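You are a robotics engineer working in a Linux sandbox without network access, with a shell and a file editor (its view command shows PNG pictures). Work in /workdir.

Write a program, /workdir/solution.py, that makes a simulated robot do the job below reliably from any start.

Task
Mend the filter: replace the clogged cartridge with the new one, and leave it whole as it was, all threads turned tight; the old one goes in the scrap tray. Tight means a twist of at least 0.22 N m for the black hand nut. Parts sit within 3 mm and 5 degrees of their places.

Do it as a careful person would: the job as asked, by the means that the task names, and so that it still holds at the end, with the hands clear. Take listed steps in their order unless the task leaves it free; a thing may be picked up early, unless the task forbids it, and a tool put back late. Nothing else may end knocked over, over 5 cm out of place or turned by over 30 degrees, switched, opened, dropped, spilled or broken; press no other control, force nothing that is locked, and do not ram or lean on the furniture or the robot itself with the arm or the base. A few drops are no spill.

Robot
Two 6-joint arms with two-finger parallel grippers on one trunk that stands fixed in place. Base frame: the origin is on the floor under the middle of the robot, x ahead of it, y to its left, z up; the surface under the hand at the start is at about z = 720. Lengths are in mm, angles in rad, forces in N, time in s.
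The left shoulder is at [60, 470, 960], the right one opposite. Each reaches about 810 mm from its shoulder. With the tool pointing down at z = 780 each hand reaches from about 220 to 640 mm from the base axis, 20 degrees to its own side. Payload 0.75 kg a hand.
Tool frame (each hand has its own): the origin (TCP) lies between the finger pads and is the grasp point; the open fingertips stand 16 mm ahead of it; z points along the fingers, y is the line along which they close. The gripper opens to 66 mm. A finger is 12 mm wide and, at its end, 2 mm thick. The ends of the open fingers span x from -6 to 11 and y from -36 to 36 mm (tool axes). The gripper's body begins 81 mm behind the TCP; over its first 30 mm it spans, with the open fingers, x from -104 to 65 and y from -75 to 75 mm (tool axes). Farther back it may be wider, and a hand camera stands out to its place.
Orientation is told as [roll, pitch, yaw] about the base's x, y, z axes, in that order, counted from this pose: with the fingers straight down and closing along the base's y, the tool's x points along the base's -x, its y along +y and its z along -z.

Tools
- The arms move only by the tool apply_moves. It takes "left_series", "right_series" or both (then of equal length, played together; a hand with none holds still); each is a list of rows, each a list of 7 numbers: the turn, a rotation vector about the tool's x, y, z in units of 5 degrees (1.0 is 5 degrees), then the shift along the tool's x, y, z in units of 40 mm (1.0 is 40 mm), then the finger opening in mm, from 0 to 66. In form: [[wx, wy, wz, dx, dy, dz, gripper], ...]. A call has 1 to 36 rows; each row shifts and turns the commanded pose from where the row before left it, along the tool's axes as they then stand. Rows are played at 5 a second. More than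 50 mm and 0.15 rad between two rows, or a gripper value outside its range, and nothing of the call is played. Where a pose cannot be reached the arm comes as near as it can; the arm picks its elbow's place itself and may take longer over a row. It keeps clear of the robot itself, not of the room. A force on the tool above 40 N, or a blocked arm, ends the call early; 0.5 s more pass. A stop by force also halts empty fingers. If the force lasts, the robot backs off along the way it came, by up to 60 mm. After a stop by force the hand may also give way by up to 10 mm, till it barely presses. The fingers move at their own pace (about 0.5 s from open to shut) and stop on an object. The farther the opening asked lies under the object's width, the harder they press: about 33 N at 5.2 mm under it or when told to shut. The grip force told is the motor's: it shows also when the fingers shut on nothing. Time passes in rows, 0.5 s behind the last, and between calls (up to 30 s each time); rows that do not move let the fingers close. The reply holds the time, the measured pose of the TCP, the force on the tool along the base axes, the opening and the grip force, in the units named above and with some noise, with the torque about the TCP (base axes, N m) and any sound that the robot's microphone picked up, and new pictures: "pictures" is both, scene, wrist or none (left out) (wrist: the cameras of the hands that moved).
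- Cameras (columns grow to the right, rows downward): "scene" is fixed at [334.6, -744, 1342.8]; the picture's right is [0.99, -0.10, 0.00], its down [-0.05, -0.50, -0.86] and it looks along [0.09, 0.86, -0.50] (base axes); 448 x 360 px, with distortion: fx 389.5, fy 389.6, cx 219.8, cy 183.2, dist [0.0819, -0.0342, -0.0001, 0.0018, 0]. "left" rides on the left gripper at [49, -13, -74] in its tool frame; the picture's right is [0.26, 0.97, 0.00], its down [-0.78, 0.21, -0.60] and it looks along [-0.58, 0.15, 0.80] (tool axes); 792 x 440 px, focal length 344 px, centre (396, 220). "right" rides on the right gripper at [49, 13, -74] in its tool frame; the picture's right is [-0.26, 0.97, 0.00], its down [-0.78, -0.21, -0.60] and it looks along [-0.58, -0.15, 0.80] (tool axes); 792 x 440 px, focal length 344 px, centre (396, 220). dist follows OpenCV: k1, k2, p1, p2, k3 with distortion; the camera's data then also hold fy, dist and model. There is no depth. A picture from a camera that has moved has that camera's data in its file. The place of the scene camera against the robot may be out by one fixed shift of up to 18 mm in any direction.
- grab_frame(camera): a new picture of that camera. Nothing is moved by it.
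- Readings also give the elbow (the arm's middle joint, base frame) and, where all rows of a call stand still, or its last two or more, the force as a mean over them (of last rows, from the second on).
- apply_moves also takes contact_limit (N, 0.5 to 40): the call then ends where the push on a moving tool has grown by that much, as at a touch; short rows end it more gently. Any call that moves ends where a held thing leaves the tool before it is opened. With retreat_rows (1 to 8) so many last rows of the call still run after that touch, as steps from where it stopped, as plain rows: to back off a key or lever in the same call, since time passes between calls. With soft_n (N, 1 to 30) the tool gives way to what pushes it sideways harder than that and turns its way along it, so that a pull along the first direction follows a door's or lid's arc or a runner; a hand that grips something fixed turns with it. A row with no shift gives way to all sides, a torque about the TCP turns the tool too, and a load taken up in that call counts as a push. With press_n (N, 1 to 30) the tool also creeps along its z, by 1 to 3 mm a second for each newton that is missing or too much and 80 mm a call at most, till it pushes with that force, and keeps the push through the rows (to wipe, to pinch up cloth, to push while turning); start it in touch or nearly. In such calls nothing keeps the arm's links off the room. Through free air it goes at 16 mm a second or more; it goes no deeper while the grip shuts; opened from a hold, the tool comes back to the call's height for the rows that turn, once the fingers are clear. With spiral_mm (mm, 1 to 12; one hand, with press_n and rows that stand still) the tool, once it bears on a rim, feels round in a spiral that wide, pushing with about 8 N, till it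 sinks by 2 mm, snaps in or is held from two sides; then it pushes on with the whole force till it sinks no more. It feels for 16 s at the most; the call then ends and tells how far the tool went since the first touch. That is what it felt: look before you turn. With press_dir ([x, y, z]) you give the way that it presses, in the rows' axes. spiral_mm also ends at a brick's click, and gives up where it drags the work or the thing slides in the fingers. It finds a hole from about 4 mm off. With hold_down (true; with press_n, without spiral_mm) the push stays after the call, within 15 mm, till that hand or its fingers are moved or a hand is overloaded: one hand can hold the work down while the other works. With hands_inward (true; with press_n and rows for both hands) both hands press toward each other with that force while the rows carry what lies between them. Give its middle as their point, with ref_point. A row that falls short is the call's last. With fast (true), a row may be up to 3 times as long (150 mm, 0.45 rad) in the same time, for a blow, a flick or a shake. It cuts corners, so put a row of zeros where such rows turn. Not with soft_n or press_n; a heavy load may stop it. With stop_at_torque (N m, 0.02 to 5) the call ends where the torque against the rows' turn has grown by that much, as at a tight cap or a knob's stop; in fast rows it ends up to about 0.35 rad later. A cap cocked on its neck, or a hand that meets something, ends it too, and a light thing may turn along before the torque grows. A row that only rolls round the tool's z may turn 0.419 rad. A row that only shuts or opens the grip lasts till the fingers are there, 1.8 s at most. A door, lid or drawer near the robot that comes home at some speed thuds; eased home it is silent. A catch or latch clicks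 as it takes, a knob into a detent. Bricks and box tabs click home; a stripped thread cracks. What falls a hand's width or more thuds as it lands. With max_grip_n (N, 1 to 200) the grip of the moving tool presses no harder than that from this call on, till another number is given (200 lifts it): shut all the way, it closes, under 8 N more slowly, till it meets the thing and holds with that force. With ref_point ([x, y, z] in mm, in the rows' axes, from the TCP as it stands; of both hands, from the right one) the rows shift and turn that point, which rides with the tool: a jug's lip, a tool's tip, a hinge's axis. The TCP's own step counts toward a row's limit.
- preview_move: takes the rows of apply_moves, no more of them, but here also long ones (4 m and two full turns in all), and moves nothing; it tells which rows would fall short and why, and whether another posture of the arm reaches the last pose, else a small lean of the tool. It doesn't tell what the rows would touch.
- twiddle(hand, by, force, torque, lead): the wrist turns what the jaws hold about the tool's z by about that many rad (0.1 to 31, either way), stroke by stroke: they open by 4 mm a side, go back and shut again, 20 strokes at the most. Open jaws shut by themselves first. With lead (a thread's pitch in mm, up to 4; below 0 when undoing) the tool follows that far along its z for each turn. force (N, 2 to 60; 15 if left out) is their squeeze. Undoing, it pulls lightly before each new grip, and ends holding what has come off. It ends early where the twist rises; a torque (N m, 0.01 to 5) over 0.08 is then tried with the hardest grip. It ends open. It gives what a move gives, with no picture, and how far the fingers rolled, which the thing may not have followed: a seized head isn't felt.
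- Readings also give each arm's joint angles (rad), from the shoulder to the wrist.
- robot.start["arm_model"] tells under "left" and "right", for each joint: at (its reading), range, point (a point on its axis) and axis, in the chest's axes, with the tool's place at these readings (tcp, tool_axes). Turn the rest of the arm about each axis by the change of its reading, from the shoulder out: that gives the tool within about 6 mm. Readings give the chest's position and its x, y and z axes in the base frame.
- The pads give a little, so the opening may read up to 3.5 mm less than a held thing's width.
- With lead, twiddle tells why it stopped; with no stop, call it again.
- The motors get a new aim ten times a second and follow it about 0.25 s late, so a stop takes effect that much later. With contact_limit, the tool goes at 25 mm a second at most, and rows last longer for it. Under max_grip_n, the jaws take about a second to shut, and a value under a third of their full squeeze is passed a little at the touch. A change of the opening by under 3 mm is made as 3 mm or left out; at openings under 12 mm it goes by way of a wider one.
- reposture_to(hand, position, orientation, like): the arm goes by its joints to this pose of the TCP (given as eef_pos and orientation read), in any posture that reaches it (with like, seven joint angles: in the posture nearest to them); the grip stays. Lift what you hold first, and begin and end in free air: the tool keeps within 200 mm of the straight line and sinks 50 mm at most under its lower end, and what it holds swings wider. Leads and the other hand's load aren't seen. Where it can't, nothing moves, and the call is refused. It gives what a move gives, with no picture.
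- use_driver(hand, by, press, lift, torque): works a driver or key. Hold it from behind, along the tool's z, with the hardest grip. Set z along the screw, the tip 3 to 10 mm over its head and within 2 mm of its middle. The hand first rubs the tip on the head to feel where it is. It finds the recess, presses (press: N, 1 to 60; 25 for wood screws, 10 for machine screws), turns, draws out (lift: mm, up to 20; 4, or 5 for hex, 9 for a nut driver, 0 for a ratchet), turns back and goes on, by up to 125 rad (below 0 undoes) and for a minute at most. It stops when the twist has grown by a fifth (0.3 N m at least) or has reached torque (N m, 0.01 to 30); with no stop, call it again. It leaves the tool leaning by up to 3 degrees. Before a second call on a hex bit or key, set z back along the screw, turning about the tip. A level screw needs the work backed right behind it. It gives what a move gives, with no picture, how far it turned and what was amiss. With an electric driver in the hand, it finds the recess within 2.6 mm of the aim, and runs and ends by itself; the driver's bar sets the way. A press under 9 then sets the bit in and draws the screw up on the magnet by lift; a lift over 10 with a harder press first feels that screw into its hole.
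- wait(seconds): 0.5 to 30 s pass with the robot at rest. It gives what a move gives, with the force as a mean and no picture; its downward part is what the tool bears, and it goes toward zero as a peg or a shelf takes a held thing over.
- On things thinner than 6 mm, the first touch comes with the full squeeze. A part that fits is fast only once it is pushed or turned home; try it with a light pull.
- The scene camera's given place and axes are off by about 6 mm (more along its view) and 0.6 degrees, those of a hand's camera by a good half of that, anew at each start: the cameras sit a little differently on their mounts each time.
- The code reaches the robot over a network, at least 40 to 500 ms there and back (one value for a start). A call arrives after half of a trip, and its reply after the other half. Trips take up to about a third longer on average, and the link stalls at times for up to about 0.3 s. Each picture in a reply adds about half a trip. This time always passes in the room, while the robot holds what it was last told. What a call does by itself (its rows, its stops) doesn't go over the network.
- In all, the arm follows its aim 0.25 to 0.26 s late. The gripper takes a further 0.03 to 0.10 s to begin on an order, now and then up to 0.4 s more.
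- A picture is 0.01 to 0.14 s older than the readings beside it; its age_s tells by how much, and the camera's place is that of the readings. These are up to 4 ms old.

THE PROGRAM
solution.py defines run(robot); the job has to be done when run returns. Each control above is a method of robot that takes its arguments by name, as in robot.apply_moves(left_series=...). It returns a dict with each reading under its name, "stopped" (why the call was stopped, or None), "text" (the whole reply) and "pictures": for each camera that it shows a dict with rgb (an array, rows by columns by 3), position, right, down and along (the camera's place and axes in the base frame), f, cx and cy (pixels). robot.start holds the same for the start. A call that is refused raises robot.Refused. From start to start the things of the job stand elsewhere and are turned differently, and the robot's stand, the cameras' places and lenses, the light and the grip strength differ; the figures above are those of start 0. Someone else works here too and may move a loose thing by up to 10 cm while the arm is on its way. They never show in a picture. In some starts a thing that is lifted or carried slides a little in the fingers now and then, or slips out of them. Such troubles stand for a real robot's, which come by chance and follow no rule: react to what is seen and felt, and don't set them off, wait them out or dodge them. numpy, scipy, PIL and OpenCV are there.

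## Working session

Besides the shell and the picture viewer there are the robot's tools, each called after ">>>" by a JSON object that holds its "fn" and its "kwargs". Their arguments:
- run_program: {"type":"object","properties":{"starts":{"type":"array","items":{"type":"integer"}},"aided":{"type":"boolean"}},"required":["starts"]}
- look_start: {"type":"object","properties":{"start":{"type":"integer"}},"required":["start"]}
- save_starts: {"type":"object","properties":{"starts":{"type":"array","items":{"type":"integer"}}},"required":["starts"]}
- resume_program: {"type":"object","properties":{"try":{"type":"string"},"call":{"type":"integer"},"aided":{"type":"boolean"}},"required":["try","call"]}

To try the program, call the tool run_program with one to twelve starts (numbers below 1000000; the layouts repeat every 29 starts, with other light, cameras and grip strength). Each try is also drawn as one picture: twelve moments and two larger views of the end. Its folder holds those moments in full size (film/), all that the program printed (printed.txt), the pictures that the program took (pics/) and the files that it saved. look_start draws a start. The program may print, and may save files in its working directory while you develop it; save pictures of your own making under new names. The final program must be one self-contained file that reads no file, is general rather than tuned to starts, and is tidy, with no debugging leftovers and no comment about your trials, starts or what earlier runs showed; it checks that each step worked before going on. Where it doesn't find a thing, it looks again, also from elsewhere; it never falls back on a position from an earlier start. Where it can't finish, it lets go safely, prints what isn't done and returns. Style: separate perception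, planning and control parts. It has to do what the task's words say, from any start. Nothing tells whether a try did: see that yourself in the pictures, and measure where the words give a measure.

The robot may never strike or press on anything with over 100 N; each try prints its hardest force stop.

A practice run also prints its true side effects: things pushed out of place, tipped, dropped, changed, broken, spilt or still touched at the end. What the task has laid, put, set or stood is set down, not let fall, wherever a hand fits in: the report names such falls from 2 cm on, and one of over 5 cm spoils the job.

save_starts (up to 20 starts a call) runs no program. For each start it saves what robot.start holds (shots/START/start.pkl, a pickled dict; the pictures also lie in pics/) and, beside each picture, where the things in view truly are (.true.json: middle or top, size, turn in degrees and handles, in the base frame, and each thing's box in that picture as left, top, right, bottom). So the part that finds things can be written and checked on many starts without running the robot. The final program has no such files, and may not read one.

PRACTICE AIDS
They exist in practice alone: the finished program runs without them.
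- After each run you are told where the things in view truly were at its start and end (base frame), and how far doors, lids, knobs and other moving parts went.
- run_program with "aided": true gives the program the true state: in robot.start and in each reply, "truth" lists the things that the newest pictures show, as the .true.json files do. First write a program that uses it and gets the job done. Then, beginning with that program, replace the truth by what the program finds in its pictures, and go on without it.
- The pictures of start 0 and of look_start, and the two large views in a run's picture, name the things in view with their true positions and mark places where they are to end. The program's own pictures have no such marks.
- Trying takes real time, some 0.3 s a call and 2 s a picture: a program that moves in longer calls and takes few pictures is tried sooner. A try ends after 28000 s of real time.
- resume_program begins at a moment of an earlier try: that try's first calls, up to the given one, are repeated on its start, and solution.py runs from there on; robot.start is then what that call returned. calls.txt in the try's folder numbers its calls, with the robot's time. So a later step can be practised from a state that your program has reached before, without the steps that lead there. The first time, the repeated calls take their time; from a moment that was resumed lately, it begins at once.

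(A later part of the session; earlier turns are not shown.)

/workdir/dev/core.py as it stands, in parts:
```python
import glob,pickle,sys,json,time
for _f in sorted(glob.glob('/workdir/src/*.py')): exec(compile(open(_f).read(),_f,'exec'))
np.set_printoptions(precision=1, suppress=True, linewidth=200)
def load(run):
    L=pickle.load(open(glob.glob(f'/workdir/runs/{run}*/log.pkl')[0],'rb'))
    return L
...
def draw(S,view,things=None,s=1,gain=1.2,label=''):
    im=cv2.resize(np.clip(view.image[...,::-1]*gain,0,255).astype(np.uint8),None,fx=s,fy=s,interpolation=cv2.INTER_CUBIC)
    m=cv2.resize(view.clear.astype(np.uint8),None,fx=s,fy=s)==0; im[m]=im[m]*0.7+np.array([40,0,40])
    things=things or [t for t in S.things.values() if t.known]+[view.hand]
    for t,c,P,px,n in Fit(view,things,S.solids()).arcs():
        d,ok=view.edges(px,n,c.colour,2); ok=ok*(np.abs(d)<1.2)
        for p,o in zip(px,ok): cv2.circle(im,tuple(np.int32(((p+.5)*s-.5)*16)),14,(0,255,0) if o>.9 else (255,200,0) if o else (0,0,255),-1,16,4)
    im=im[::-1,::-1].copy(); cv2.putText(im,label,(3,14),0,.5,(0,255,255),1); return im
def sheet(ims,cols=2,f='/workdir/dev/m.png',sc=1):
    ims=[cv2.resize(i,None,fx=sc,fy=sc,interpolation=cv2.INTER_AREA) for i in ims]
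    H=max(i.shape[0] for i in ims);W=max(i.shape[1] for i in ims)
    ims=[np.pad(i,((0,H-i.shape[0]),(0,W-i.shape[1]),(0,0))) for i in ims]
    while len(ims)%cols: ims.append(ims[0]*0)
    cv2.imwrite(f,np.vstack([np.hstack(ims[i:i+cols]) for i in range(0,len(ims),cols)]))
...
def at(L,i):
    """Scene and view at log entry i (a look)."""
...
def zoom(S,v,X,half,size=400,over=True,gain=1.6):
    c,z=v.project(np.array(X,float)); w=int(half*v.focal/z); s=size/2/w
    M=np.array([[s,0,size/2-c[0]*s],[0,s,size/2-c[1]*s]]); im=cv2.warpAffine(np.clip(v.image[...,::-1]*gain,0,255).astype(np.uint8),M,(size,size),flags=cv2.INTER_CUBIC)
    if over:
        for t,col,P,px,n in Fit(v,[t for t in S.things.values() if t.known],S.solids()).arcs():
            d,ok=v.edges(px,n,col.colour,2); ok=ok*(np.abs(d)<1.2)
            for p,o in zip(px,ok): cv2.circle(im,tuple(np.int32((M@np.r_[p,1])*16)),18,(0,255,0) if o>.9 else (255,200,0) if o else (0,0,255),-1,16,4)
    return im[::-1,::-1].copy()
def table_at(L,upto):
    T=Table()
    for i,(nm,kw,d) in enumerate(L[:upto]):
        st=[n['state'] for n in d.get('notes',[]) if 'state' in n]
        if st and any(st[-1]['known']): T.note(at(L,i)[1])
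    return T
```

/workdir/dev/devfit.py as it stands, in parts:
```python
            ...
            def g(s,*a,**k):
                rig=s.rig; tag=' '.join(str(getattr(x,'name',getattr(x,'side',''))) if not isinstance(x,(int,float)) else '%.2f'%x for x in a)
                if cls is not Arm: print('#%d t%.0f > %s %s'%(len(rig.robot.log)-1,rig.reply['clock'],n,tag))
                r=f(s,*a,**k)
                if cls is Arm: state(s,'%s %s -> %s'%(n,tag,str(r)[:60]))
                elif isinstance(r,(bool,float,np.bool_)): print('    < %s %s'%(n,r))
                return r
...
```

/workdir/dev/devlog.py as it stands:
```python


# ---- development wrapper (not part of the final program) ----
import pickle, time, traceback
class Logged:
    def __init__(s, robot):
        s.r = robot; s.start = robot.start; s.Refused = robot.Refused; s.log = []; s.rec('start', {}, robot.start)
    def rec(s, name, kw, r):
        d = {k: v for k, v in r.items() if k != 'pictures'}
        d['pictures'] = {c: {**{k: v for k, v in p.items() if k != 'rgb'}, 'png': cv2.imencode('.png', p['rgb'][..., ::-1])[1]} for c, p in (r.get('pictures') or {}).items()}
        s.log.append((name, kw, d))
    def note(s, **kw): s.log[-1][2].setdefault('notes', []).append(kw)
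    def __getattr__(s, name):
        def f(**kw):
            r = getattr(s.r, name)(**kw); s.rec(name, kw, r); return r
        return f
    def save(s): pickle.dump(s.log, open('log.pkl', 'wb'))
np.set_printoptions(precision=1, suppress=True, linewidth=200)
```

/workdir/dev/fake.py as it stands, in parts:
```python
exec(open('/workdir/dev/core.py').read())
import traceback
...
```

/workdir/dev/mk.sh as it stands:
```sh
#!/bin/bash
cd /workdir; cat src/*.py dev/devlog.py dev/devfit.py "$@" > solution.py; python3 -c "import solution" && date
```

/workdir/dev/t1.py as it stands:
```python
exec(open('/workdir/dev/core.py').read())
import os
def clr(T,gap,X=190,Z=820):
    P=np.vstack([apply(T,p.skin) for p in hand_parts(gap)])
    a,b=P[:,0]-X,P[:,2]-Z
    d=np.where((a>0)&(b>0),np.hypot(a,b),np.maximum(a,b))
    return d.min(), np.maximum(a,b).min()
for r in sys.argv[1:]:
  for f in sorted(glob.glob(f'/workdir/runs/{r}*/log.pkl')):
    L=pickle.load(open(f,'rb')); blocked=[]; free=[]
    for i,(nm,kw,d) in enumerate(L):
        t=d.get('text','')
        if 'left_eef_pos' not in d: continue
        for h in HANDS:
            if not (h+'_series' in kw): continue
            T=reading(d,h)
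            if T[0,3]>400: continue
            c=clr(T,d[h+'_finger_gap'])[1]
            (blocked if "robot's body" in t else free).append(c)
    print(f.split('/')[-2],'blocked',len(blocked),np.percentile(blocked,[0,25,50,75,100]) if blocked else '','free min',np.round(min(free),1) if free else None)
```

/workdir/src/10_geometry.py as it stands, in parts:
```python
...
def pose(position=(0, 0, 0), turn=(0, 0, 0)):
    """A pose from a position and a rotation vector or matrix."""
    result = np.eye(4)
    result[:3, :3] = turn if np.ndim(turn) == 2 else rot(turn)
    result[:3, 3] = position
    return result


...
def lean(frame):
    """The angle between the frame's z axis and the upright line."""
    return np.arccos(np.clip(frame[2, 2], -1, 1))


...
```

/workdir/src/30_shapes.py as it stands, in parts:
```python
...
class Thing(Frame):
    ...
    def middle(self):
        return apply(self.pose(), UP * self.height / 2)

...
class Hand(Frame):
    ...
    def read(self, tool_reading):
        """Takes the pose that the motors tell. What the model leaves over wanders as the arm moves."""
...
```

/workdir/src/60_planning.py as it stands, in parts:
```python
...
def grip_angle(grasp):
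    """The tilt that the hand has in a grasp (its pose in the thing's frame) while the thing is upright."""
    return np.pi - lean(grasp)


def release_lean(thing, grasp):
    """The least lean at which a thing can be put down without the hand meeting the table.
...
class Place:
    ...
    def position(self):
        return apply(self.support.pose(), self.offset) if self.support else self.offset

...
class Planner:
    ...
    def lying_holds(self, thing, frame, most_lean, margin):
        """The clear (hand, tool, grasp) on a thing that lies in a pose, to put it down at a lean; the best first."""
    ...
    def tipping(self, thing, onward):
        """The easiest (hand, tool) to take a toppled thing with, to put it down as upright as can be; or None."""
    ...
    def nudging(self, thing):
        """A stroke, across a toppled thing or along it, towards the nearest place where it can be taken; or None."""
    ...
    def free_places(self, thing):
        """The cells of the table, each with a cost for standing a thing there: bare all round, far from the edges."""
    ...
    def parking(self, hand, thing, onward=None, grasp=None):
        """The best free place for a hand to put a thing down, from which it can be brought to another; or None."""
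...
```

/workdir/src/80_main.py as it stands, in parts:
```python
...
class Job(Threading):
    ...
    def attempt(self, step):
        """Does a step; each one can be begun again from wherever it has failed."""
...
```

```bash
cd /workdir && export OMP_NUM_THREADS=1 && (python3 dev/fake.py $(seq 0 14) > dev/f_a.txt 2>&1 & python3 dev/fake.py $(seq 15 28) > dev/f_b.txt 2>&1; wait); cat dev/f_a.txt dev/f_b.txt | grep -v "^The filter is mended" | cut -c1-250
```

```text
0 nut r0.00 ->(399,-359,l0.0,t0.01) hou r0.15 ->(540,-380,l0.0,t0.15) old r0.15 ->(380,50,l0.0,t0.15) old l0.15 ->tray new r0.15 ->base hou r0.15 ->base nut r0.00 ->base | calls 252 rows 1695 looks 96 cpu 8
   slide ('right', np.float64(2.69), [0.69, 0.82, 1.16, 0.49, 1.04, -1.42], array([-16.8, -18.2,   0. ]))
   slide ('right', np.float64(2.69), [0.68, 0.74, 1.32, 0.51, 0.97, -1.47], array([16.8, 18.2, -0. ]))
1 bas r0.45 ->(430,-66,l0.0,t0.45) nut r0.00 ->(469,-300,l0.0,t0.01) hou r0.15 ->(399,-359,l0.0,t0.15) old l0.60 ->tray new r0.30 ->base hou r0.15 ->base nut r0.00 ->base bas r0.45 ->(447,-48,l0.0,t0.45) | calls 258 rows 1689 looks 96 cpu 6
2 nut l0.00 ->(380,280,l0.0,t0.01) hou l0.15 ->(480,240,l0.0,t0.15) old l0.15 ->tray new r0.60 ->base hou l0.15 ->base nut l0.00 ->base | calls 237 rows 1536 looks 90 cpu 6
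3 nut r0.00 ->(389,-370,l0.0,t0.01) hou r0.15 ->(460,-180,l0.0,t0.15) old l0.30 ->tray new r0.15 ->base hou r0.15 ->base nut r0.00 ->base | calls 238 rows 1533 looks 90 cpu 6
4 nut l0.00 ->(380,270,l0.0,t0.01) hou l0.15 ->(430,210,l0.0,t0.15) old l0.15 ->tray new r0.60 ->base hou l0.15 ->base nut l0.00 ->base | calls 237 rows 1517 looks 90 cpu 7
   slide ('left', np.float64(2.69), [-0.79, 0.87, 1.06, 0.47, 1.08, -1.39], array([-30.5,  23.3,   0. ]))
   slide ('left', np.float64(2.69), [-0.8, 0.74, 1.32, 0.51, 0.97, -1.47], array([ 30.5, -23.3,  -0. ]))
5 bas l0.45 ->(495,137,l0.0,t0.45) nut l0.00 ->(380,280,l0.0,t0.01) hou l0.15 ->(349,70,l0.0,t0.15) old l0.15 ->tray new l0.45 ->base hou l0.15 ->base nut l0.00 ->base bas l0.45 ->(526,114,l0.0,t0.45) | calls 256 rows 1697 looks 96 cpu 6
6 nut l0.00 ->(380,250,l0.0,t0.01) hou l0.30 ->(379,-89,l0.0,t0.30) old l0.15 ->tray new r0.60 ->base hou l0.45 ->base nut l0.00 ->base | calls 237 rows 1534 looks 90 cpu 8
7 nut l0.00 ->(380,260,l0.0,t0.01) hou l0.15 ->(339,190,l0.0,t0.15) old l0.15 ->tray new r0.45 ->base hou l0.15 ->base nut l0.00 ->base | calls 237 rows 1508 looks 90 cpu 7
8 nut r0.00 ->(399,-370,l0.0,t0.01) hou r0.15 ->(540,-379,l0.0,t0.15) old l0.90 ->tray new r0.30 ->base hou r0.15 ->base nut r0.00 ->base | calls 239 rows 1613 looks 90 cpu 8
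9 nut r0.00 ->(399,-360,l0.0,t0.01) hou r0.15 ->(520,-359,l0.0,t0.15) old l0.60 ->tray new r0.60 ->base hou r0.15 ->base nut r0.00 ->base | calls 238 rows 1573 looks 90 cpu 6
10 nut l0.00 ->(400,280,l0.0,t0.01) hou l0.15 ->(489,259,l0.0,t0.15) old l0.45 ->tray new r0.60 ->base hou l0.15 ->base nut l0.00 ->base | calls 237 rows 1534 looks 90 cpu 7
   slide ('left', np.float64(2.69), [-1.03, 0.81, 1.17, 0.49, 1.04, -1.42], array([-14.9,  18.3,   0. ]))
   slide ('left', np.float64(2.69), [-1.04, 0.74, 1.32, 0.51, 0.97, -1.47], array([ 14.9, -18.3,  -0. ]))
11 bas l0.45 ->(404,44,l0.0,t0.45) nut l0.00 ->(380,240,l0.0,t0.01) hou l0.15 ->(360,320,l0.0,t0.15) old l0.15 ->tray new r0.45 ->base hou l0.15 ->base nut l0.00 ->base bas l0.45 ->(419,25,l0.0,t0.45) | calls 257 rows 1690 looks 96 cpu 6
12 NOVIEW-l NOVIEW-l nut r0.00 ->(380,-39,l0.0,t0.01) hou r0.15 ->(539,-379,l0.0,t0.15) old r0.15 ->(380,29,l0.0,t0.15) old l0.30 ->tray new r0.30 ->base hou r0.15 ->base nut r0.00 ->base | calls 250 rows 1701 looks 94 cpu 9
13 nut r0.00 ->(499,-340,l0.0,t0.01) hou r0.15 ->(400,-380,l0.0,t0.15) old l0.90 ->tray new r0.15 ->base hou r0.15 ->base nut r0.00 ->base | calls 239 rows 1653 looks 90 cpu 9
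14 nut r0.00 ->(489,-330,l0.0,t0.01) hou r0.15 ->(399,-379,l0.0,t0.15) old r0.15 ->tray new r0.15 ->base hou r0.15 ->base nut r0.00 ->base | calls 236 rows 1565 looks 90 cpu 6
   slide ('left', np.float64(2.69), [-0.79, 0.91, 0.98, 0.47, 1.12, -1.37], array([-38.2,  29.5,   0. ]))
   slide ('left', np.float64(2.69), [-0.81, 0.74, 1.32, 0.51, 0.97, -1.47], array([ 38.2, -29.5,  -0. ]))
15 bas l0.45 ->(493,135,l0.0,t0.45) nut l0.00 ->(380,280,l0.0,t0.01) hou l0.15 ->(400,-29,l0.0,t0.15) old l0.15 ->tray new r0.15 ->(370,-169,l0.0,t0.15) new l0.90 ->base hou l0.30 ->base nut l0.00 ->base bas l0.45 ->(531,105,l0.0,t0.45) | calls 273 r
16 nut l0.00 ->(380,230,l0.0,t0.01) hou l0.15 ->(359,309,l0.0,t0.15) old l0.15 ->tray new r0.30 ->base hou l0.15 ->base nut l0.00 ->base | calls 237 rows 1510 looks 90 cpu 6
17 nut r0.00 ->(449,-310,l0.0,t0.01) hou r0.15 ->(379,-379,l0.0,t0.15) old l0.75 ->tray new r0.15 ->base hou r0.15 ->base nut r0.00 ->base | calls 239 rows 1589 looks 90 cpu 7
   slide ('left', np.float64(2.69), [-0.97, 0.82, 1.17, 0.49, 1.04, -1.42], array([-16.4,  17.9,   0. ]))
   slide ('left', np.float64(2.69), [-0.98, 0.74, 1.32, 0.51, 0.97, -1.47], array([ 16.4, -17.9,  -0. ]))
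18 bas l0.45 ->(430,66,l0.0,t0.45) nut l0.00 ->(380,270,l0.0,t0.01) hou l0.15 ->(379,189,l0.0,t0.15) old l0.15 ->tray new r0.45 ->base hou l0.15 ->base nut l0.00 ->base bas l0.45 ->(447,48,l0.0,t0.45) | calls 257 rows 1658 looks 96 cpu 7
19 nut r0.00 ->(469,-310,l0.0,t0.01) hou r0.15 ->(390,-370,l0.0,t0.15) old l0.45 ->tray new r0.15 ->base hou r0.15 ->base nut r0.00 ->base | calls 238 rows 1558 looks 90 cpu 8
20 nut l0.00 ->(400,259,l0.0,t0.01) hou l0.15 ->(510,279,l0.0,t0.15) old l0.30 ->tray new r0.30 ->base hou l0.15 ->base nut l0.00 ->base | calls 237 rows 1526 looks 90 cpu 6
21 nut l0.00 ->(380,260,l0.0,t0.01) hou l0.15 ->(439,189,l0.0,t0.15) old l0.15 ->tray new r0.45 ->base hou l0.15 ->base nut l0.00 ->base | calls 237 rows 1509 looks 90 cpu 7
   slide ('left', np.float64(2.69), [-0.97, 0.86, 1.09, 0.48, 1.07, -1.39], array([-23.6,  25.7,   0. ]))
   slide ('left', np.float64(2.69), [-0.98, 0.74, 1.32, 0.51, 0.97, -1.47], array([ 23.6, -25.7,  -0. ]))
22 bas l0.45 ->(430,66,l0.0,t0.45) nut l0.00 ->(380,259,l0.0,t0.01) hou l0.15 ->(340,189,l0.0,t0.15) old l0.15 ->tray new l0.15 ->base hou l0.15 ->base nut l0.00 ->base bas l0.45 ->(454,40,l0.0,t0.45) | calls 256 rows 1636 looks 96 cpu 8
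23 nut l0.00 ->(380,219,l0.0,t0.01) hou l0.15 ->(479,100,l0.0,t0.15) old l0.15 ->tray new r0.30 ->base hou l0.15 ->base nut l0.00 ->base | calls 237 rows 1509 looks 90 cpu 6
24 nut l0.00 ->(380,250,l0.0,t0.01) hou l0.15 ->(479,100,l0.0,t0.15) old l0.15 ->tray new r0.30 ->base hou l0.15 ->base nut l0.00 ->base | calls 237 rows 1515 looks 90 cpu 6
25 nut r0.00 ->(459,-300,l0.0,t0.01) hou r0.15 ->(469,-210,l0.0,t0.15) old l0.60 ->tray new r0.30 ->base hou r0.15 ->base nut r0.00 ->base | calls 238 rows 1541 looks 90 cpu 6
26 NOVIEW-l NOVIEW-l nut r0.00 ->(399,-359,l0.0,t0.01) hou r0.15 ->(379,-140,l0.0,t0.15) old r0.15 ->(380,40,l0.0,t0.15) old l0.45 ->tray new r0.30 ->base hou r0.15 ->base nut r0.00 ->base | calls 250 rows 1703 looks 94 cpu 10
27 nut r0.00 ->(519,-360,l0.0,t0.01) hou r0.15 ->(380,-380,l0.0,t0.15) old l0.75 ->tray new r0.75 ->base hou r0.15 ->base nut r0.00 ->base | calls 240 rows 1600 looks 90 cpu 7
28 nut l0.00 ->(380,209,l0.0,t0.01) hou l0.15 ->(370,289,l0.0,t0.15) old l0.15 ->tray new r0.15 ->base hou l0.15 ->base nut l0.00 ->base | calls 237 rows 1519 looks 90 cpu 6
```

```bash
cd /workdir && export OMP_NUM_THREADS=1 && mkdir -p /tmp/old && sed 's#/workdir/src/#/workdir/bak/src_1230d/#' dev/core.py > /tmp/old/core.py && sed 's#/workdir/dev/core.py#/tmp/old/core.py#' dev/fake.py > /tmp/old/fake.py && (python3 /tmp/old/fake.py $(seq 0 14) > /tmp/old/a.txt 2>&1 & python3 /tmp/old/fake.py $(seq 15 28) > /tmp/old/b.txt 2>&1; wait); diff <(cat dev/f_a.txt dev/f_b.txt | sed 's/cpu.*//') <(cat /tmp/old/a.txt /tmp/old/b.txt | sed 's/cpu.*//') | cut -c1-260; cat dev/q9.py; cat dev/snap.py; cat dev/exp.py
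```

```text
40c40
< 15 bas l0.45 ->(493,135,l0.0,t0.45) nut l0.00 ->(380,280,l0.0,t0.01) hou l0.15 ->(400,-29,l0.0,t0.15) old l0.15 ->tray new r0.15 ->(370,-169,l0.0,t0.15) new l0.90 ->base hou l0.30 ->base nut l0.00 ->base bas l0.45 ->(531,105,l0.0,t0.45) | calls 273 rows 1860
---
> 15 bas l0.45 ->(493,135,l0.0,t0.45) nut l0.00 ->(380,280,l0.0,t0.01) hou l0.15 ->(400,-29,l0.0,t0.15) old l0.15 ->tray new r0.15 ->(370,-169,l0.0,t0.15) new l0.90 ->base hou l0.30 ->base nut l0.00 ->base bas l0.45 ->(531,105,l0.0,t0.45) | calls 273 rows 1853
# planner state: q9.py RUN name looks...
exec(open('/workdir/dev/core.py').read())
L=load(sys.argv[1])
for i in map(int,sys.argv[3:]):
    S,v=at(L,i); S.table=table_at(L,i+1); P=Planner(S)
    t=[t for k,t in S.things.items() if k.startswith(sys.argv[2])][0]; F=t.pose()
    print(i,t.middle(),'head %.0f'%np.degrees(bearing((0,0),F[:3,2])),'from sh',[('%.0f'%np.degrees(heading_to(h,t.middle())),'%.0f'%range_to(h,t.middle())) for h in S.hands.values()],{k[:3]:o.position()[:2].round() for k,o in S.things.items() if o.parent is None})
    if t.parent is None:
        for m in (10,6,1): print('  ',m,[(h.name[0],'%.2f'%release_lean(t,g),'%.2f'%grip_angle(g),'%.0f'%g[2,3]) for h,T,g in islice(P.lying_holds(t,F,2,m),5)])
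# usage: snap.py RUN INDEX  -> dev/snapdata.py holding the state at that look
exec(open('/workdir/dev/core.py').read())
import base64,zlib
L=load(sys.argv[1]); i=int(sys.argv[2]); st=[n['state'] for n in L[i][2]['notes'] if 'state' in n][-1]
if 'depths' not in st:
    T=table_at(L,i+1); st['bare']=T.bare; st['depths']=T.depths
def plain(x):
    if isinstance(x,np.ndarray): return ('nd',x.tolist(),str(x.dtype))
    if isinstance(x,np.generic): return x.item()
    if isinstance(x,dict): return {k:plain(v) for k,v in x.items()}
    if isinstance(x,(list,tuple)): return [plain(v) for v in x]
    return x
open('/workdir/dev/snapdata.py','w').write('''import base64,zlib
def unplain(x):
    if isinstance(x,tuple): return np.array(x[1],x[2])
    if isinstance(x,dict): return {k:unplain(v) for k,v in x.items()}
    if isinstance(x,list): return [unplain(v) for v in x]
    return x
SNAP=unplain(pickle.loads(zlib.decompress(base64.b64decode(%r))))
'''%base64.b64encode(zlib.compress(pickle.dumps(plain(st),2))))
cv2.imwrite('/workdir/dev/bare.png',cv2.resize(st['bare'].astype(np.uint8)*255,None,fx=5,fy=5,interpolation=0))
def resumed(J):
    J.first_turn=J.base.pose()[:3,:3]; J.housing.taken_lying=True
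    try:
        for st in (J.remove_housing,J.scrap_old,J.fit_new,J.fit_housing,J.fit_nut,J.put_back,J.clear_hands): J.attempt(st); print('The step',st.__name__)
    except Trouble as e: print('Not',e)
```

```bash
cd /workdir && export OMP_NUM_THREADS=1 && sed -n 54,68p runs/050_start3011/trace.txt | cut -c1-170; grep -n -A14 "slipped" runs/050_start3022/trace.txt | cut -c1-150 | head -18;  grep -n -E "^The|Trouble" runs/050_start3023/trace.txt | cut -c1-150 | head -8; cat dev/full.py | tail -40
```

```text
#172 t318 > carry left housing 
The DROP [288, 205, 915] #176
Trouble: the housing has slipped out of the fingers
#177 t329 > recover 
#183 l base 191 0.77 0.7 | nut 39 0.97 1.6 | new 55 0.80 0.5 | tray 44 0.73 0.3 | hous 48 0.96 0.6 | hous 45 1.00 0.5 | hous 45 1.00 1.1 | hous 47 1.00 1.0 | hous 47 0.96
#186 l base 203 0.78 0.6 | hous 91 0.94 1.8 | tray 96 0.67 0.3 | tray NO 96 0.68 0.2
#188 l base 200 0.86 0.8 | hous 85 0.93 1.8 | tray 186 0.62 1.5 | tray NO 180 0.63 0.6
The found [273, 170, 745] t91 true [279, 170, 750] t90
#188 t351 > take housing 
#188 t351 > approach left housing  66.00
#191 l base 201 0.83 1.7 | hous NO 69 0.07 0.6 | hous 81 0.89 1.1 | hous 116 0.52 0.7 | hous NO 104 0.29 0.9 | hous 117 0.55 1.3 | hous 112 0.46 2.3 | hous NO 45 0.09 0.2
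#194 l base 195 0.86 2.8 | hous 86 0.87 2.4
   settle failed 5 [-20.4  -7.1  65.7]
   settle failed 3 [-26.2  -9.6  78.8]
Trouble: the fingers do not go round the housing
62:Trouble: the housing has slipped out of the fingers
63-#188 t385 > recover 
64-#194 l base 173 0.76 0.4 | nut 43 0.97 0.4 | new 64 0.75 0.4 | tray 55 0.77 0.5 | hous 47 1.00 0.5 | hous 49 1.00 0.8 | hous 50 0.96 0.9 | hous 49 
65-#196 l base 240 0.82 1.2 | hous 91 0.96 1.9 | tray 67 0.82 0.7
66-#198 l base 77 0.88 0.5 | hous 90 0.87 1.5 | new 74 0.86 0.6 | tray 99 0.70 1.3 | tray NO 98 0.75 0.7
67-The found [279, 147, 746] t91 true [279, 153, 750] t90
68-#198 t409 > take housing 
69-#198 t409 > approach left housing  66.00
70-#201 l base 193 0.92 1.2 | hous NO 89 0.25 3.9 | hous 104 0.94 1.0 | hous 134 0.63 0.3 | hous 133 0.64 1.0 | hous 131 0.65 1.6 | hous 120 0.42 1.7 
71-#204 l base 178 0.91 0.5 | hous 105 0.95 1.0
72-   settle failed 5 [-30.4 -31.5  50.9]
73-   settle failed 3 [-43.7 -33.3  67.6]
74-Trouble: the fingers do not go round the housing
75-#213 t435 > recover 
76-#218 t442 > take housing 
56:The DROP [389, 66, 909] #168
57:Trouble: the housing has slipped out of the fingers
60:The found [403, 46, 826] t0 true [407, 49, 823] t5
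89:The DROP [295, 219, 891] #220
90:Trouble: the housing has slipped out of the fingers
95:The found [262, 169, 746] t91 true [265, 176, 750] t90
102:Trouble: the fingers do not go round the housing
110:Trouble: the fingers do not go round the housing
traced(Handling,'approach','lift','take','carry','line_up','mount','set_down','let_go','park','height_over','shift_filter')
traced(Threading,'undo','break_loose','start_thread','run_down','tighten','do_up')
traced(Job,'recover','give_up')
traced(Arm,'lower','haul')
_tw=Arm.twist
def _twist(s):
    r=_tw(s)
    if abs(r)>.12: state(s,'twist %.2f'%r)
    return r
Arm.twist=_twist
_st=Arm.settle
def _settle(s,tool,*a,**k):
    n=len(s.rig.robot.log); r=_st(s,tool,*a,**k); n=len(s.rig.robot.log)-n
    SET.append(n)
    if not r: print('   settle failed',n,s.error(tool))
    return r
Arm.settle=_settle; SET=[]
def run(robot):
    import io, contextlib
    robot=Logged(robot); out=io.StringIO()
    try:
        with contextlib.redirect_stdout(out):
            J=Job(robot)
            if 'SNAP' in globals(): restore(J,SNAP); resumed(J)
            else: J.mend()
        print('settles',np.bincount(SET),'calls',len(robot.log),'t',J.rig.reply['clock'])
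    except Exception: traceback.print_exc()
    finally:
        robot.save(); open('trace.txt','w').write(out.getvalue())
        print(*[l[:170] if l[0]!='#' and l[0]!=' ' else ' '.join(l.split()[:3])[:18] for l in out.getvalue().split('\n') if (l[:3] in('Tro','Not','The') or ' twist ' in l) and not ('slipped' in l and 'NAME' in globals())],sep=' | '); print('AT',[t.split()[0] for t in TROUBLES])
TROUBLES=[]
_rec=Job.recover
def _recover(s,t):
    TROUBLES.append('#%d %s'%(len(s.rig.robot.log)-1,str(t)[:60])); return _rec(s,t)
Job.recover=_recover
```

```bash
cd /workdir && export OMP_NUM_THREADS=1 && cat > dev/t3.py <<'E'
exec(open('/workdir/dev/core.py').read())
for a in sys.argv[1:]:
    r,i=a.split(':'); L=load(r); S,v=at(L,int(i)); S.table=table_at(L,int(i)+1); P=Planner(S); t=S.things['housing']; t0=time.time()
    c=P.tipping(t,None)
    print(a,t.middle(),'tipping',c and (c[0].name,c[1][:3,3],c[1][:3,2].round(2).tolist()),'cpu %.1f'%(time.time()-t0))
    if not c:
        c=P.nudging(t); print('   nudge',c and (c[0].name,c[1][:3,3],c[2][:3,3]),'cpu %.1f'%(time.time()-t0))
E
sed -n 91,96p runs/050_start3023/trace.txt | cut -c1-60; python3 dev/t3.py 050_start3011:188 050_start3022:198 050_start3023:231
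```

```text
#221 t505 > recover 
#227 l base 173 0.82 0.6 | nut 36 1.00 0.6 | new 59 0.77 0.1
#229 l base 204 0.84 1.3 | hous 89 0.87 2.3 | tray 101 0.77 
#231 l base 118 0.79 0.5 | hous 90 0.88 1.6 | tray 176 0.80 
The found [262, 169, 746] t91 true [265, 176, 750] t90
#231 t531 > take housing 
050_start3011:188 [273.3 170.  745.4] tipping ('left', array([300.1, 198.3, 746.5]), [0.0, 0.0, -1.0]) cpu 0.8
050_start3022:198 [278.7 146.5 746.2] tipping ('left', array([278.7, 146.5, 746.2]), [-0.11, -0.1, -0.99]) cpu 0.7
050_start3023:231 [261.7 168.9 745.8] tipping ('left', array([262.6, 168.1, 749.6]), [-0.23, 0.19, -0.96]) cpu 0.9
```

```bash
cd /workdir && export OMP_NUM_THREADS=1 && sed -n 185,190p runs/050_start3011/calls.txt | cut -c1-100; sed -n 228,233p runs/050_start3023/calls.txt | cut -c1-100; python3 dev/snap.py 050_start3011 188 && cat > dev/exp.py <<'E'
def resumed(J):
    J.first_turn=J.base.pose()[:3,:3]
    try:
        for st in (J.remove_housing,J.scrap_old,J.fit_new,J.fit_housing,J.fit_nut,J.put_back,J.clear_hands): J.attempt(st); print('The step',st.__name__)
    except Trouble as e: print('Not',e)
E
dev/mk.sh dev/snapdata.py dev/full.py dev/exp.py
```

```text
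185 345.7 s apply_moves
186 345.8 s grab_frame
187 351.4 s apply_moves
188 351.5 s grab_frame
189 353.5 s reposture_to
190 356.1 s apply_moves
228 524.2 s apply_moves
229 524.7 s grab_frame
230 530.8 s apply_moves
231 531.3 s grab_frame
232 534.1 s reposture_to
233 537.3 s apply_moves
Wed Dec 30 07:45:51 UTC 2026
```

>>> {"fn": "resume_program", "kwargs": {"try": "050_start3011", "call": 187}}

```text
start 3011: the program ran to its end; ended at 784 s after 263 calls; force stops 0; side effects: none; picture: runs/051_start3011/film.png
truly, at the start (base frame, mm): water filter base middle [390.0, 3.0, 797.0], turned -67.0 degrees; new cartridge middle [609.0, -183.0, 770.0], turned -111.0 degrees; clear filter housing middle [365.0, 39.0, 805.0], turned -67.0 degrees; black hand nut middle [365.0, 39.0, 877.0], turned -67.0 degrees; clogged cartridge middle [365.0, 39.0, 804.0], turned -67.0 degrees; filter scrap top [510.0, 240.0, 724.0], turned -87.0 degrees; scrap tray middle [510.0, 240.0, 737.0], turned -87.0 degrees
truly, at the end (base frame, mm): water filter base middle [384.0, 4.0, 797.0], turned -66.0 degrees; new cartridge middle [358.0, 40.0, 804.0], turned -77.0 degrees; clear filter housing middle [359.0, 40.0, 805.0], turned -33.0 degrees; black hand nut middle [358.0, 40.0, 877.0], turned 75.0 degrees; clogged cartridge middle [513.0, 238.0, 774.0], turned -37.0 degrees; filter scrap top [510.0, 240.0, 724.0], turned -87.0 degrees; scrap tray middle [510.0, 240.0, 737.0], turned -87.0 degrees
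settles [24  2  5] calls 264 t 783.7
The step remove_housing | The step scrap_old | The step fit_new | The step fit_housing | #255 twist 0.26 | #256 twist 0.49 | The step fit_nut | The step put_back | The step clear_hands
AT []
```

View /workdir/runs/051_start3011/film.png

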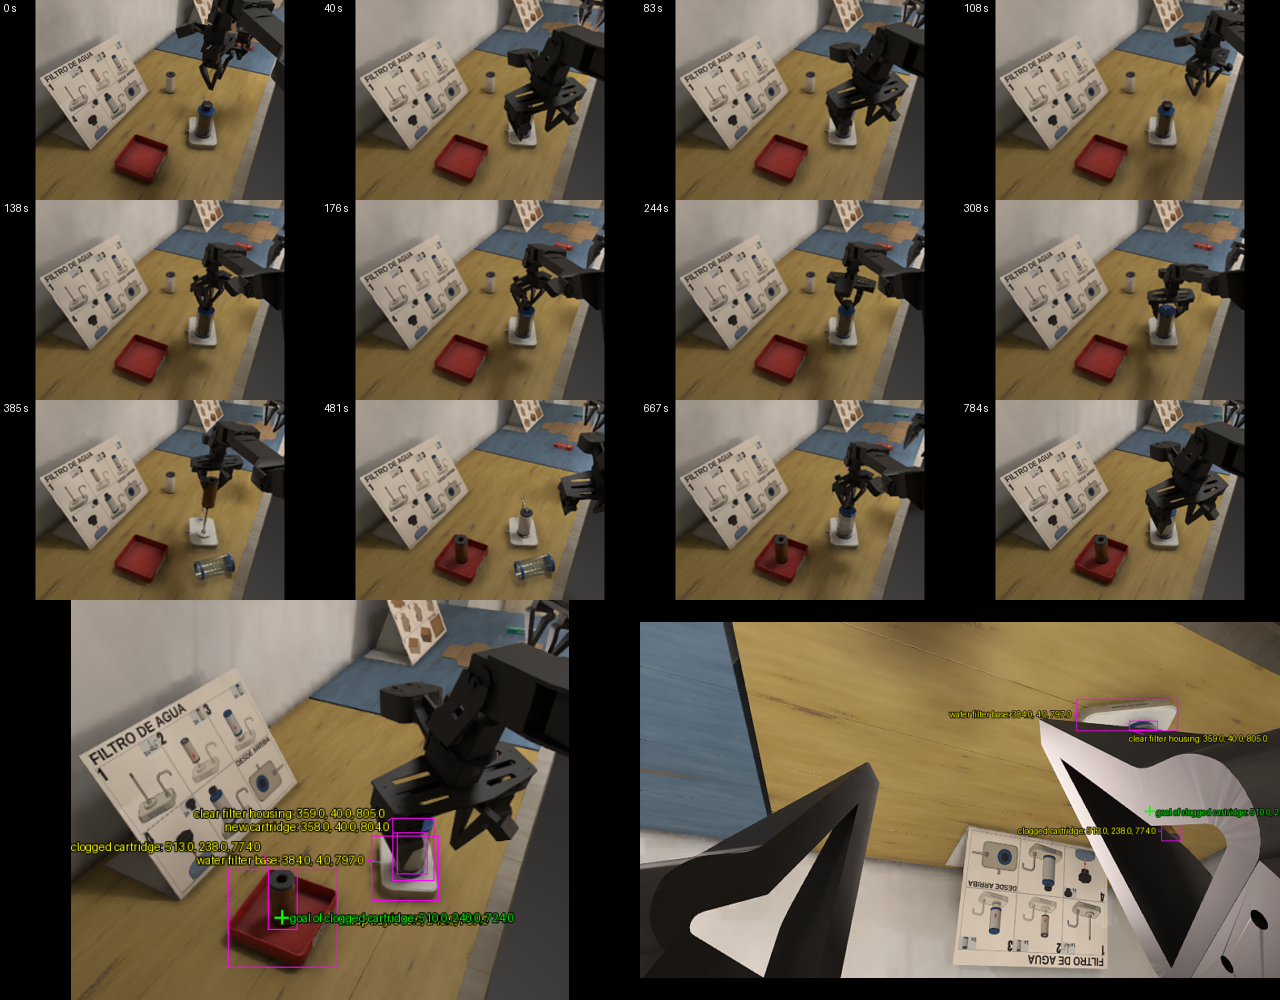

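```bash
cd /workdir && export OMP_NUM_THREADS=1 && python3 dev/t1.py 051; grep -E "> (take|park|set_down|nudge|mount)" runs/051_start3011/trace.txt | cut -c1-80 | head -30; python3 dev/snap.py 050_start3023 231 && dev/mk.sh dev/snapdata.py dev/full.py dev/exp.py
```

```text
051_start3011 blocked 0  free min 21.2
#0 t351 > take old cartridge 
#21 t389 > set_down left old cartridge 
#32 t404 > take new cartridge 
#49 t436 > mount right new cartridge 
#79 t475 > take housing 
#91 t497 > park left housing 
#93 t503 > set_down left housing 
#104 t519 > take housing 
#117 t536 > park left housing 
#119 t543 > set_down left housing 
#129 t560 > take housing 
#143 t585 > mount left housing 
#169 t617 > take nut 
#186 t650 > mount left nut 
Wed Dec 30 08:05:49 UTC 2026
```

>>> {"fn": "resume_program", "kwargs": {"try": "050_start3023", "call": 230}}

```text
start 3023: the program ran to its end; ended at 761 s after 108 calls; force stops 0; side effects: none; picture: runs/052_start3023/film.png
truly, at the start (base frame, mm): water filter base middle [396.0, 7.0, 797.0], turned -113.0 degrees; new cartridge middle [539.0, -143.0, 770.0], turned 178.0 degrees; clear filter housing middle [405.0, 50.0, 805.0], turned -113.0 degrees; black hand nut middle [405.0, 50.0, 877.0], turned -113.0 degrees; clogged cartridge middle [405.0, 50.0, 804.0], turned -113.0 degrees; filter scrap top [510.0, 240.0, 724.0], turned -87.0 degrees; scrap tray middle [510.0, 240.0, 737.0], turned -87.0 degrees
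truly, at the end (base frame, mm): water filter base middle [397.0, 7.0, 797.0], turned -113.0 degrees; new cartridge middle [406.0, 51.0, 804.0], turned -158.0 degrees; clear filter housing middle [265.0, 176.0, 750.0], turned -41.0 degrees; black hand nut middle [415.0, 455.0, 733.0], turned -73.0 degrees; clogged cartridge middle [513.0, 238.0, 774.0], turned -79.0 degrees; filter scrap top [510.0, 240.0, 724.0], turned -87.0 degrees; scrap tray middle [510.0, 240.0, 737.0], turned -87.0 degrees; leaflet middle [772.0, 122.0, 853.0], turned -93.0 degrees
settles [4 2 1 0 0 1] calls 109 t 761.1
The step remove_housing | The step scrap_old | The step fit_new | Trouble: the housing cannot be reached | Trouble: the housing cannot be reached | Trouble: the housing cannot be reached | Trouble: the housing cannot be reached | Trouble: the housing cannot be reached | Trouble: the housing cannot be reached | Trouble: the housing cannot be reached | Trouble: the housing cannot be reached | Not the housing cannot be reached
AT ['#79', '#84', '#88', '#92', '#96', '#100', '#104']
```

```bash
cd /workdir && export OMP_NUM_THREADS=1 && grep -n -E "^#(7[0-9]|8[0-9]) |Trouble" runs/052_start3023/trace.txt | cut -c1-190 | head -24; cat dev/tr2.py | head -30
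```

```text
40:#73 lower  12.00 4.50 -> True [402.3  46.8 830.6] Fz 1.8 Tz 0.05 gap 43.3 q5 -0.019 
41:#73 t681 > height_over right new cartridge 
42:#74 r base 53 1.00 0.3 | new 204 0.89 0.6 | tray 25 0.88 2.1   [new  [ 0.4  0.5 34.5] lean 0.3]
43:#75 l base 129 0.72 0.5 | new 68 0.63 0.6 | new NO 67 0.64 0.3 | new NO 65 0.61 1.7 | new NO 34 0.48 0.4 | new NO 35 0.38 0.1 | new NO 31 0.35 0.1 | tray 182 0.80 1.3   [new  [ 0.6  0.6 3
45:#75 t681 > let_go right new cartridge
46:#79 r base 270 0.88 0.7 | tray 117 0.94 1.8
48:#79 t690 > take housing 
49:Trouble: the housing cannot be reached
50:#79 t690 > recover 
51:#84 t703 > take housing 
52:Trouble: the housing cannot be reached
53:#84 t703 > recover 
54:#88 t712 > take housing 
55:Trouble: the housing cannot be reached
56:#88 t712 > recover 
58:Trouble: the housing cannot be reached
61:Trouble: the housing cannot be reached
64:Trouble: the housing cannot be reached
67:Trouble: the housing cannot be reached
70:Trouble: the housing cannot be reached
# compact trace with the truth of one thing: tr2.py RUN FROM TO word
exec(open('/workdir/dev/core.py').read())
L=load(sys.argv[1]); a,b=(int(x) for x in sys.argv[2:4]); word=sys.argv[4]
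for i,(nm,kw,d) in list(enumerate(L))[a:b]:
    s=nm
    if nm=='apply_moves':
        h=[k for k in kw if k.endswith('_series')][0][:-7]; R=np.array(kw[h+'_series']); T=reading(d,h)
        s='%s n%d g%d pos %s tilt %.2f F %s gap %.1f %s'%(h[0],len(R),R[-1,6],np.array(d[h+'_eef_pos']).round(),np.pi-lean(T),np.array(d[h+'_ft_force']).round(),d[h+'_finger_gap'],(d['stopped'] or '')[:30])
        if 'sound' in d['text']: s+=' '+[l for l in d['text'].split('\n') if 'sound' in l][0][:60]
    elif nm=='grab_frame':
        s='look '+kw['camera'][0]
        for t in d.get('truth',[]):
            if word in t['name'] and 'centre' in t: s+=' T %s y%d t%s'%(np.array(t['centre']),t['yaw'],t['tilt'])
        if d.get('notes'):
            S,v=at(L,i); t=[t for t in S.things.values() if word.replace('clogged','old') in t.name][0]; s+=' est %s l%.0f h%.0f'%(t.middle(),np.degrees(lean(t.pose())),np.degrees(bearing((0,0),t.pose()[:3,2])))
            if isinstance(t.parent,Hand): g=inverse(t.local); s+=' grasp %s z %s'%(g[:3,3],(10*g[:3,2]).round())
    print(i,s.replace('. ',' ').replace('  ',' ').replace('  ',' ').replace('[ ','['))
```

```bash
cd /workdir && export OMP_NUM_THREADS=1 && cat > dev/t4.py <<'E'
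exec(open('/workdir/dev/core.py').read())
L=load(sys.argv[1]); i=int(sys.argv[2]); S,v=at(L,i); P=Planner(S); t=S.things['housing']; F=t.pose()
print(t.middle(),F[:3,2].round(2).tolist(),{k[:3]:o.position().round() for k,o in S.things.items()})
for m in (6,1):
    H=list(islice(P.lying_holds(t,F,lean(F)+.3,m),12))
    print(m,[(h.name[0],'%.2f'%release_lean(t,g),'%.2f'%grip_angle(g),'%.0f'%g[2,3],bool(P.parking(h,t,grasp=g))) for h,T,g in H])
print('nudge',P.nudging(t))
cells,cost=P.free_places(t); c=cost.reshape(S.table.bare.shape)
im=np.zeros(c.shape+(3,),np.uint8); im[S.table.bare]=(90,90,90); ok=c<np.inf; im[ok]=np.c_[0*c[ok],np.clip(255-100*c[ok],0,255),np.clip(100*c[ok],0,255)]
for k,o in S.things.items():
    x,y=(o.middle()[:2]-S.table.cells[0,0,:2])/10; cv2.circle(im,(int(x),int(y)),1,(255,255,255),-1)
cv2.imwrite('/workdir/dev/m.png',cv2.resize(im.transpose(1,0,2)[::-1,::-1],None,fx=6,fy=6,interpolation=0))
E
python3 dev/t4.py 052_start3023 79
```

```text
[190.7  91.3 749.5] [0.65, 0.76, 0.0] {'bas': array([402.,  46., 720.]), 'hou': array([152.,  47., 749.]), 'nut': array([413., 451., 720.]), 'old': array([511., 234., 724.]), 'new': array([402.,  47., 754.]), 'tra': array([510., 235., 720.])}
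6 []
1 []
nudge None
```

View /workdir/dev/m.png

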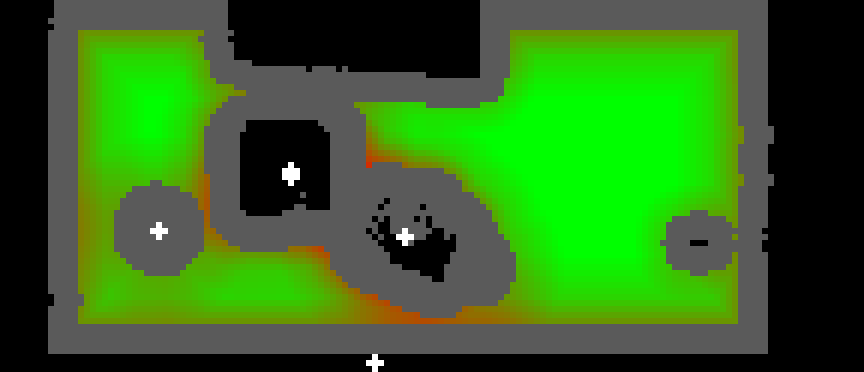

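```bash
cd /workdir && export OMP_NUM_THREADS=1 && python3 dev/tr2.py 052_start3023 0 80 housing | grep look | cut -c1-110; grep -E "hous" runs/052_start3023/trace.txt | grep -v ">" | cut -c1-330 | head
```

```text
3 look l est [261.7 168.8 745.8] l91 h-131
5 look l est [261.7 168.8 745.8] l91 h-131
10 look r est [190.5 90.5 749.7] l90 h49
13 look r est [190.9 91 749.6] l90 h49
15 look r est [190.9 91.3 749.6] l90 h49
17 look l est [190.8 91.2 749.5] l90 h49
20 look l est [190.7 91.2 749.5] l90 h49
22 look l est [190.7 91.2 749.5] l90 h49
31 look l est [190.7 91.2 749.5] l90 h49
35 look r est [190.7 91.3 749.5] l90 h49
37 look r est [190.7 91.4 749.6] l90 h49
44 look r est [190.7 91.4 749.6] l90 h49
47 look r est [190.7 91.4 749.6] l90 h49
49 look l est [190.6 91.4 749.5] l90 h49
51 look r est [190.6 91.4 749.5] l90 h49
52 look l est [190.6 91.4 749.6] l90 h49
58 look r est [190.7 91.4 749.6] l90 h49
59 look l est [190.7 91.3 749.6] l90 h49
74 look r est [190.7 91.3 749.5] l90 h49
75 look l est [190.7 91.3 749.5] l90 h49
79 look r est [190.7 91.3 749.5] l90 h49
The step remove_housing
#10 r base 179 0.84 0.5 | hous NO 54 0.38 1.0 | hous 57 0.88 1.1 | hous NO 82 0.23 1.2 | hous NO 80 0.19 0.6 | hous NO 76 0.21 0.9 | hous 65 0.57 3.2 | hous NO 57 0.13 0.3 | hous 69 0.63 2.9
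#13 r base 106 0.82 0.2 | hous 52 1.00 0.3 | old 57 0.72 0.8 | new 115 0.89 0.4 | tray 41 0.76 0.4   [old  [-0.6  1.4 46.9] lean 0.5]
#15 r base 105 0.82 0.1 | hous 52 1.00 0.2 | old 68 0.84 0.6 | new 115 0.92 0.4 | tray 43 0.77 0.4   [old  [-0.3 -0.1 70. ] lean 0.1]
Trouble: the housing cannot be reached
Trouble: the housing cannot be reached
Trouble: the housing cannot be reached
Trouble: the housing cannot be reached
Trouble: the housing cannot be reached
Trouble: the housing cannot be reached
```

```bash
cd /workdir && export OMP_NUM_THREADS=1 && cat dev/y9.py; grep "^#10 r" runs/052_start3023/trace.txt | cut -c1-900; python3 - <<'E'
exec(open('/workdir/dev/core.py').read())
L=load('052_start3023'); S,v=at(L,10); S0,v0=at(L,5)
a=zoom(S,v,(240,140,750),130,450); S.things['housing'].local=S0.things['housing'].local; b=zoom(S,v,(240,140,750),130,450)
sheet([draw(S,v),np.hstack([a,b])],1)
E
```

```text
exec(open('/workdir/dev/core.py').read()); exec(open('/workdir/dev/devfit.py').read().split('def snapshot')[0])
# replay looks from the state before them: y9.py RUN [seek=name] looks...
L=load(sys.argv[1]); seek=[a[5:] for a in sys.argv[2:] if a.startswith('seek=')]; ims=[]
def before(L,i):
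    j=i-1
    while not [n for n in L[j][2].get('notes',[]) if 'state' in n]: j-=1
    S,_=at(L,j)
    r=next(L[k][2] for k in range(i-1,-1,-1) if 'left_eef_pos' in L[k][2])
    for h in HANDS: S.hands[h].read(reading(r,h)); S.hands[h].gap=float(r[h+'_finger_gap'])
    (c,p),=L[i][2]['pictures'].items(); return S,S.view(c,rgb(p))
for i in [int(a) for a in sys.argv[2:] if a.isdigit()]:
    S,v=before(L,i); FITS.clear(); t0=time.time(); S.observe(v)
    for n in seek:
        t=[t for k,t in S.things.items() if k.startswith(n)][0]
        if t.known: S.forget(t)
        print("found",S.search(v,t),t.middle(),"lean %.0f head %.0f"%(np.degrees(lean(t.pose())),np.degrees(bearing((0,0),t.pose()[:3,2]))))
    print(i,len(FITS)," | ".join(sorted(FITS,key=lambda f:-float(f.split()[-2]))[:8]),*['[%s %s %.1f]'%(t.name[:3],t.position()+t.pose()[:3,2]*t.height/2,np.degrees(lean(t.pose()))) for t in S.things.values() if isinstance(t.parent,Hand)],'%.1fs'%(time.time()-t0))
    ims.append(draw(S,v,label=str(i)))
sheet(ims,sc=.7)
#10 r base 179 0.84 0.5 | hous NO 54 0.38 1.0 | hous 57 0.88 1.1 | hous NO 82 0.23 1.2 | hous NO 80 0.19 0.6 | hous NO 76 0.21 0.9 | hous 65 0.57 3.2 | hous NO 57 0.13 0.3 | hous 69 0.63 2.9
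```

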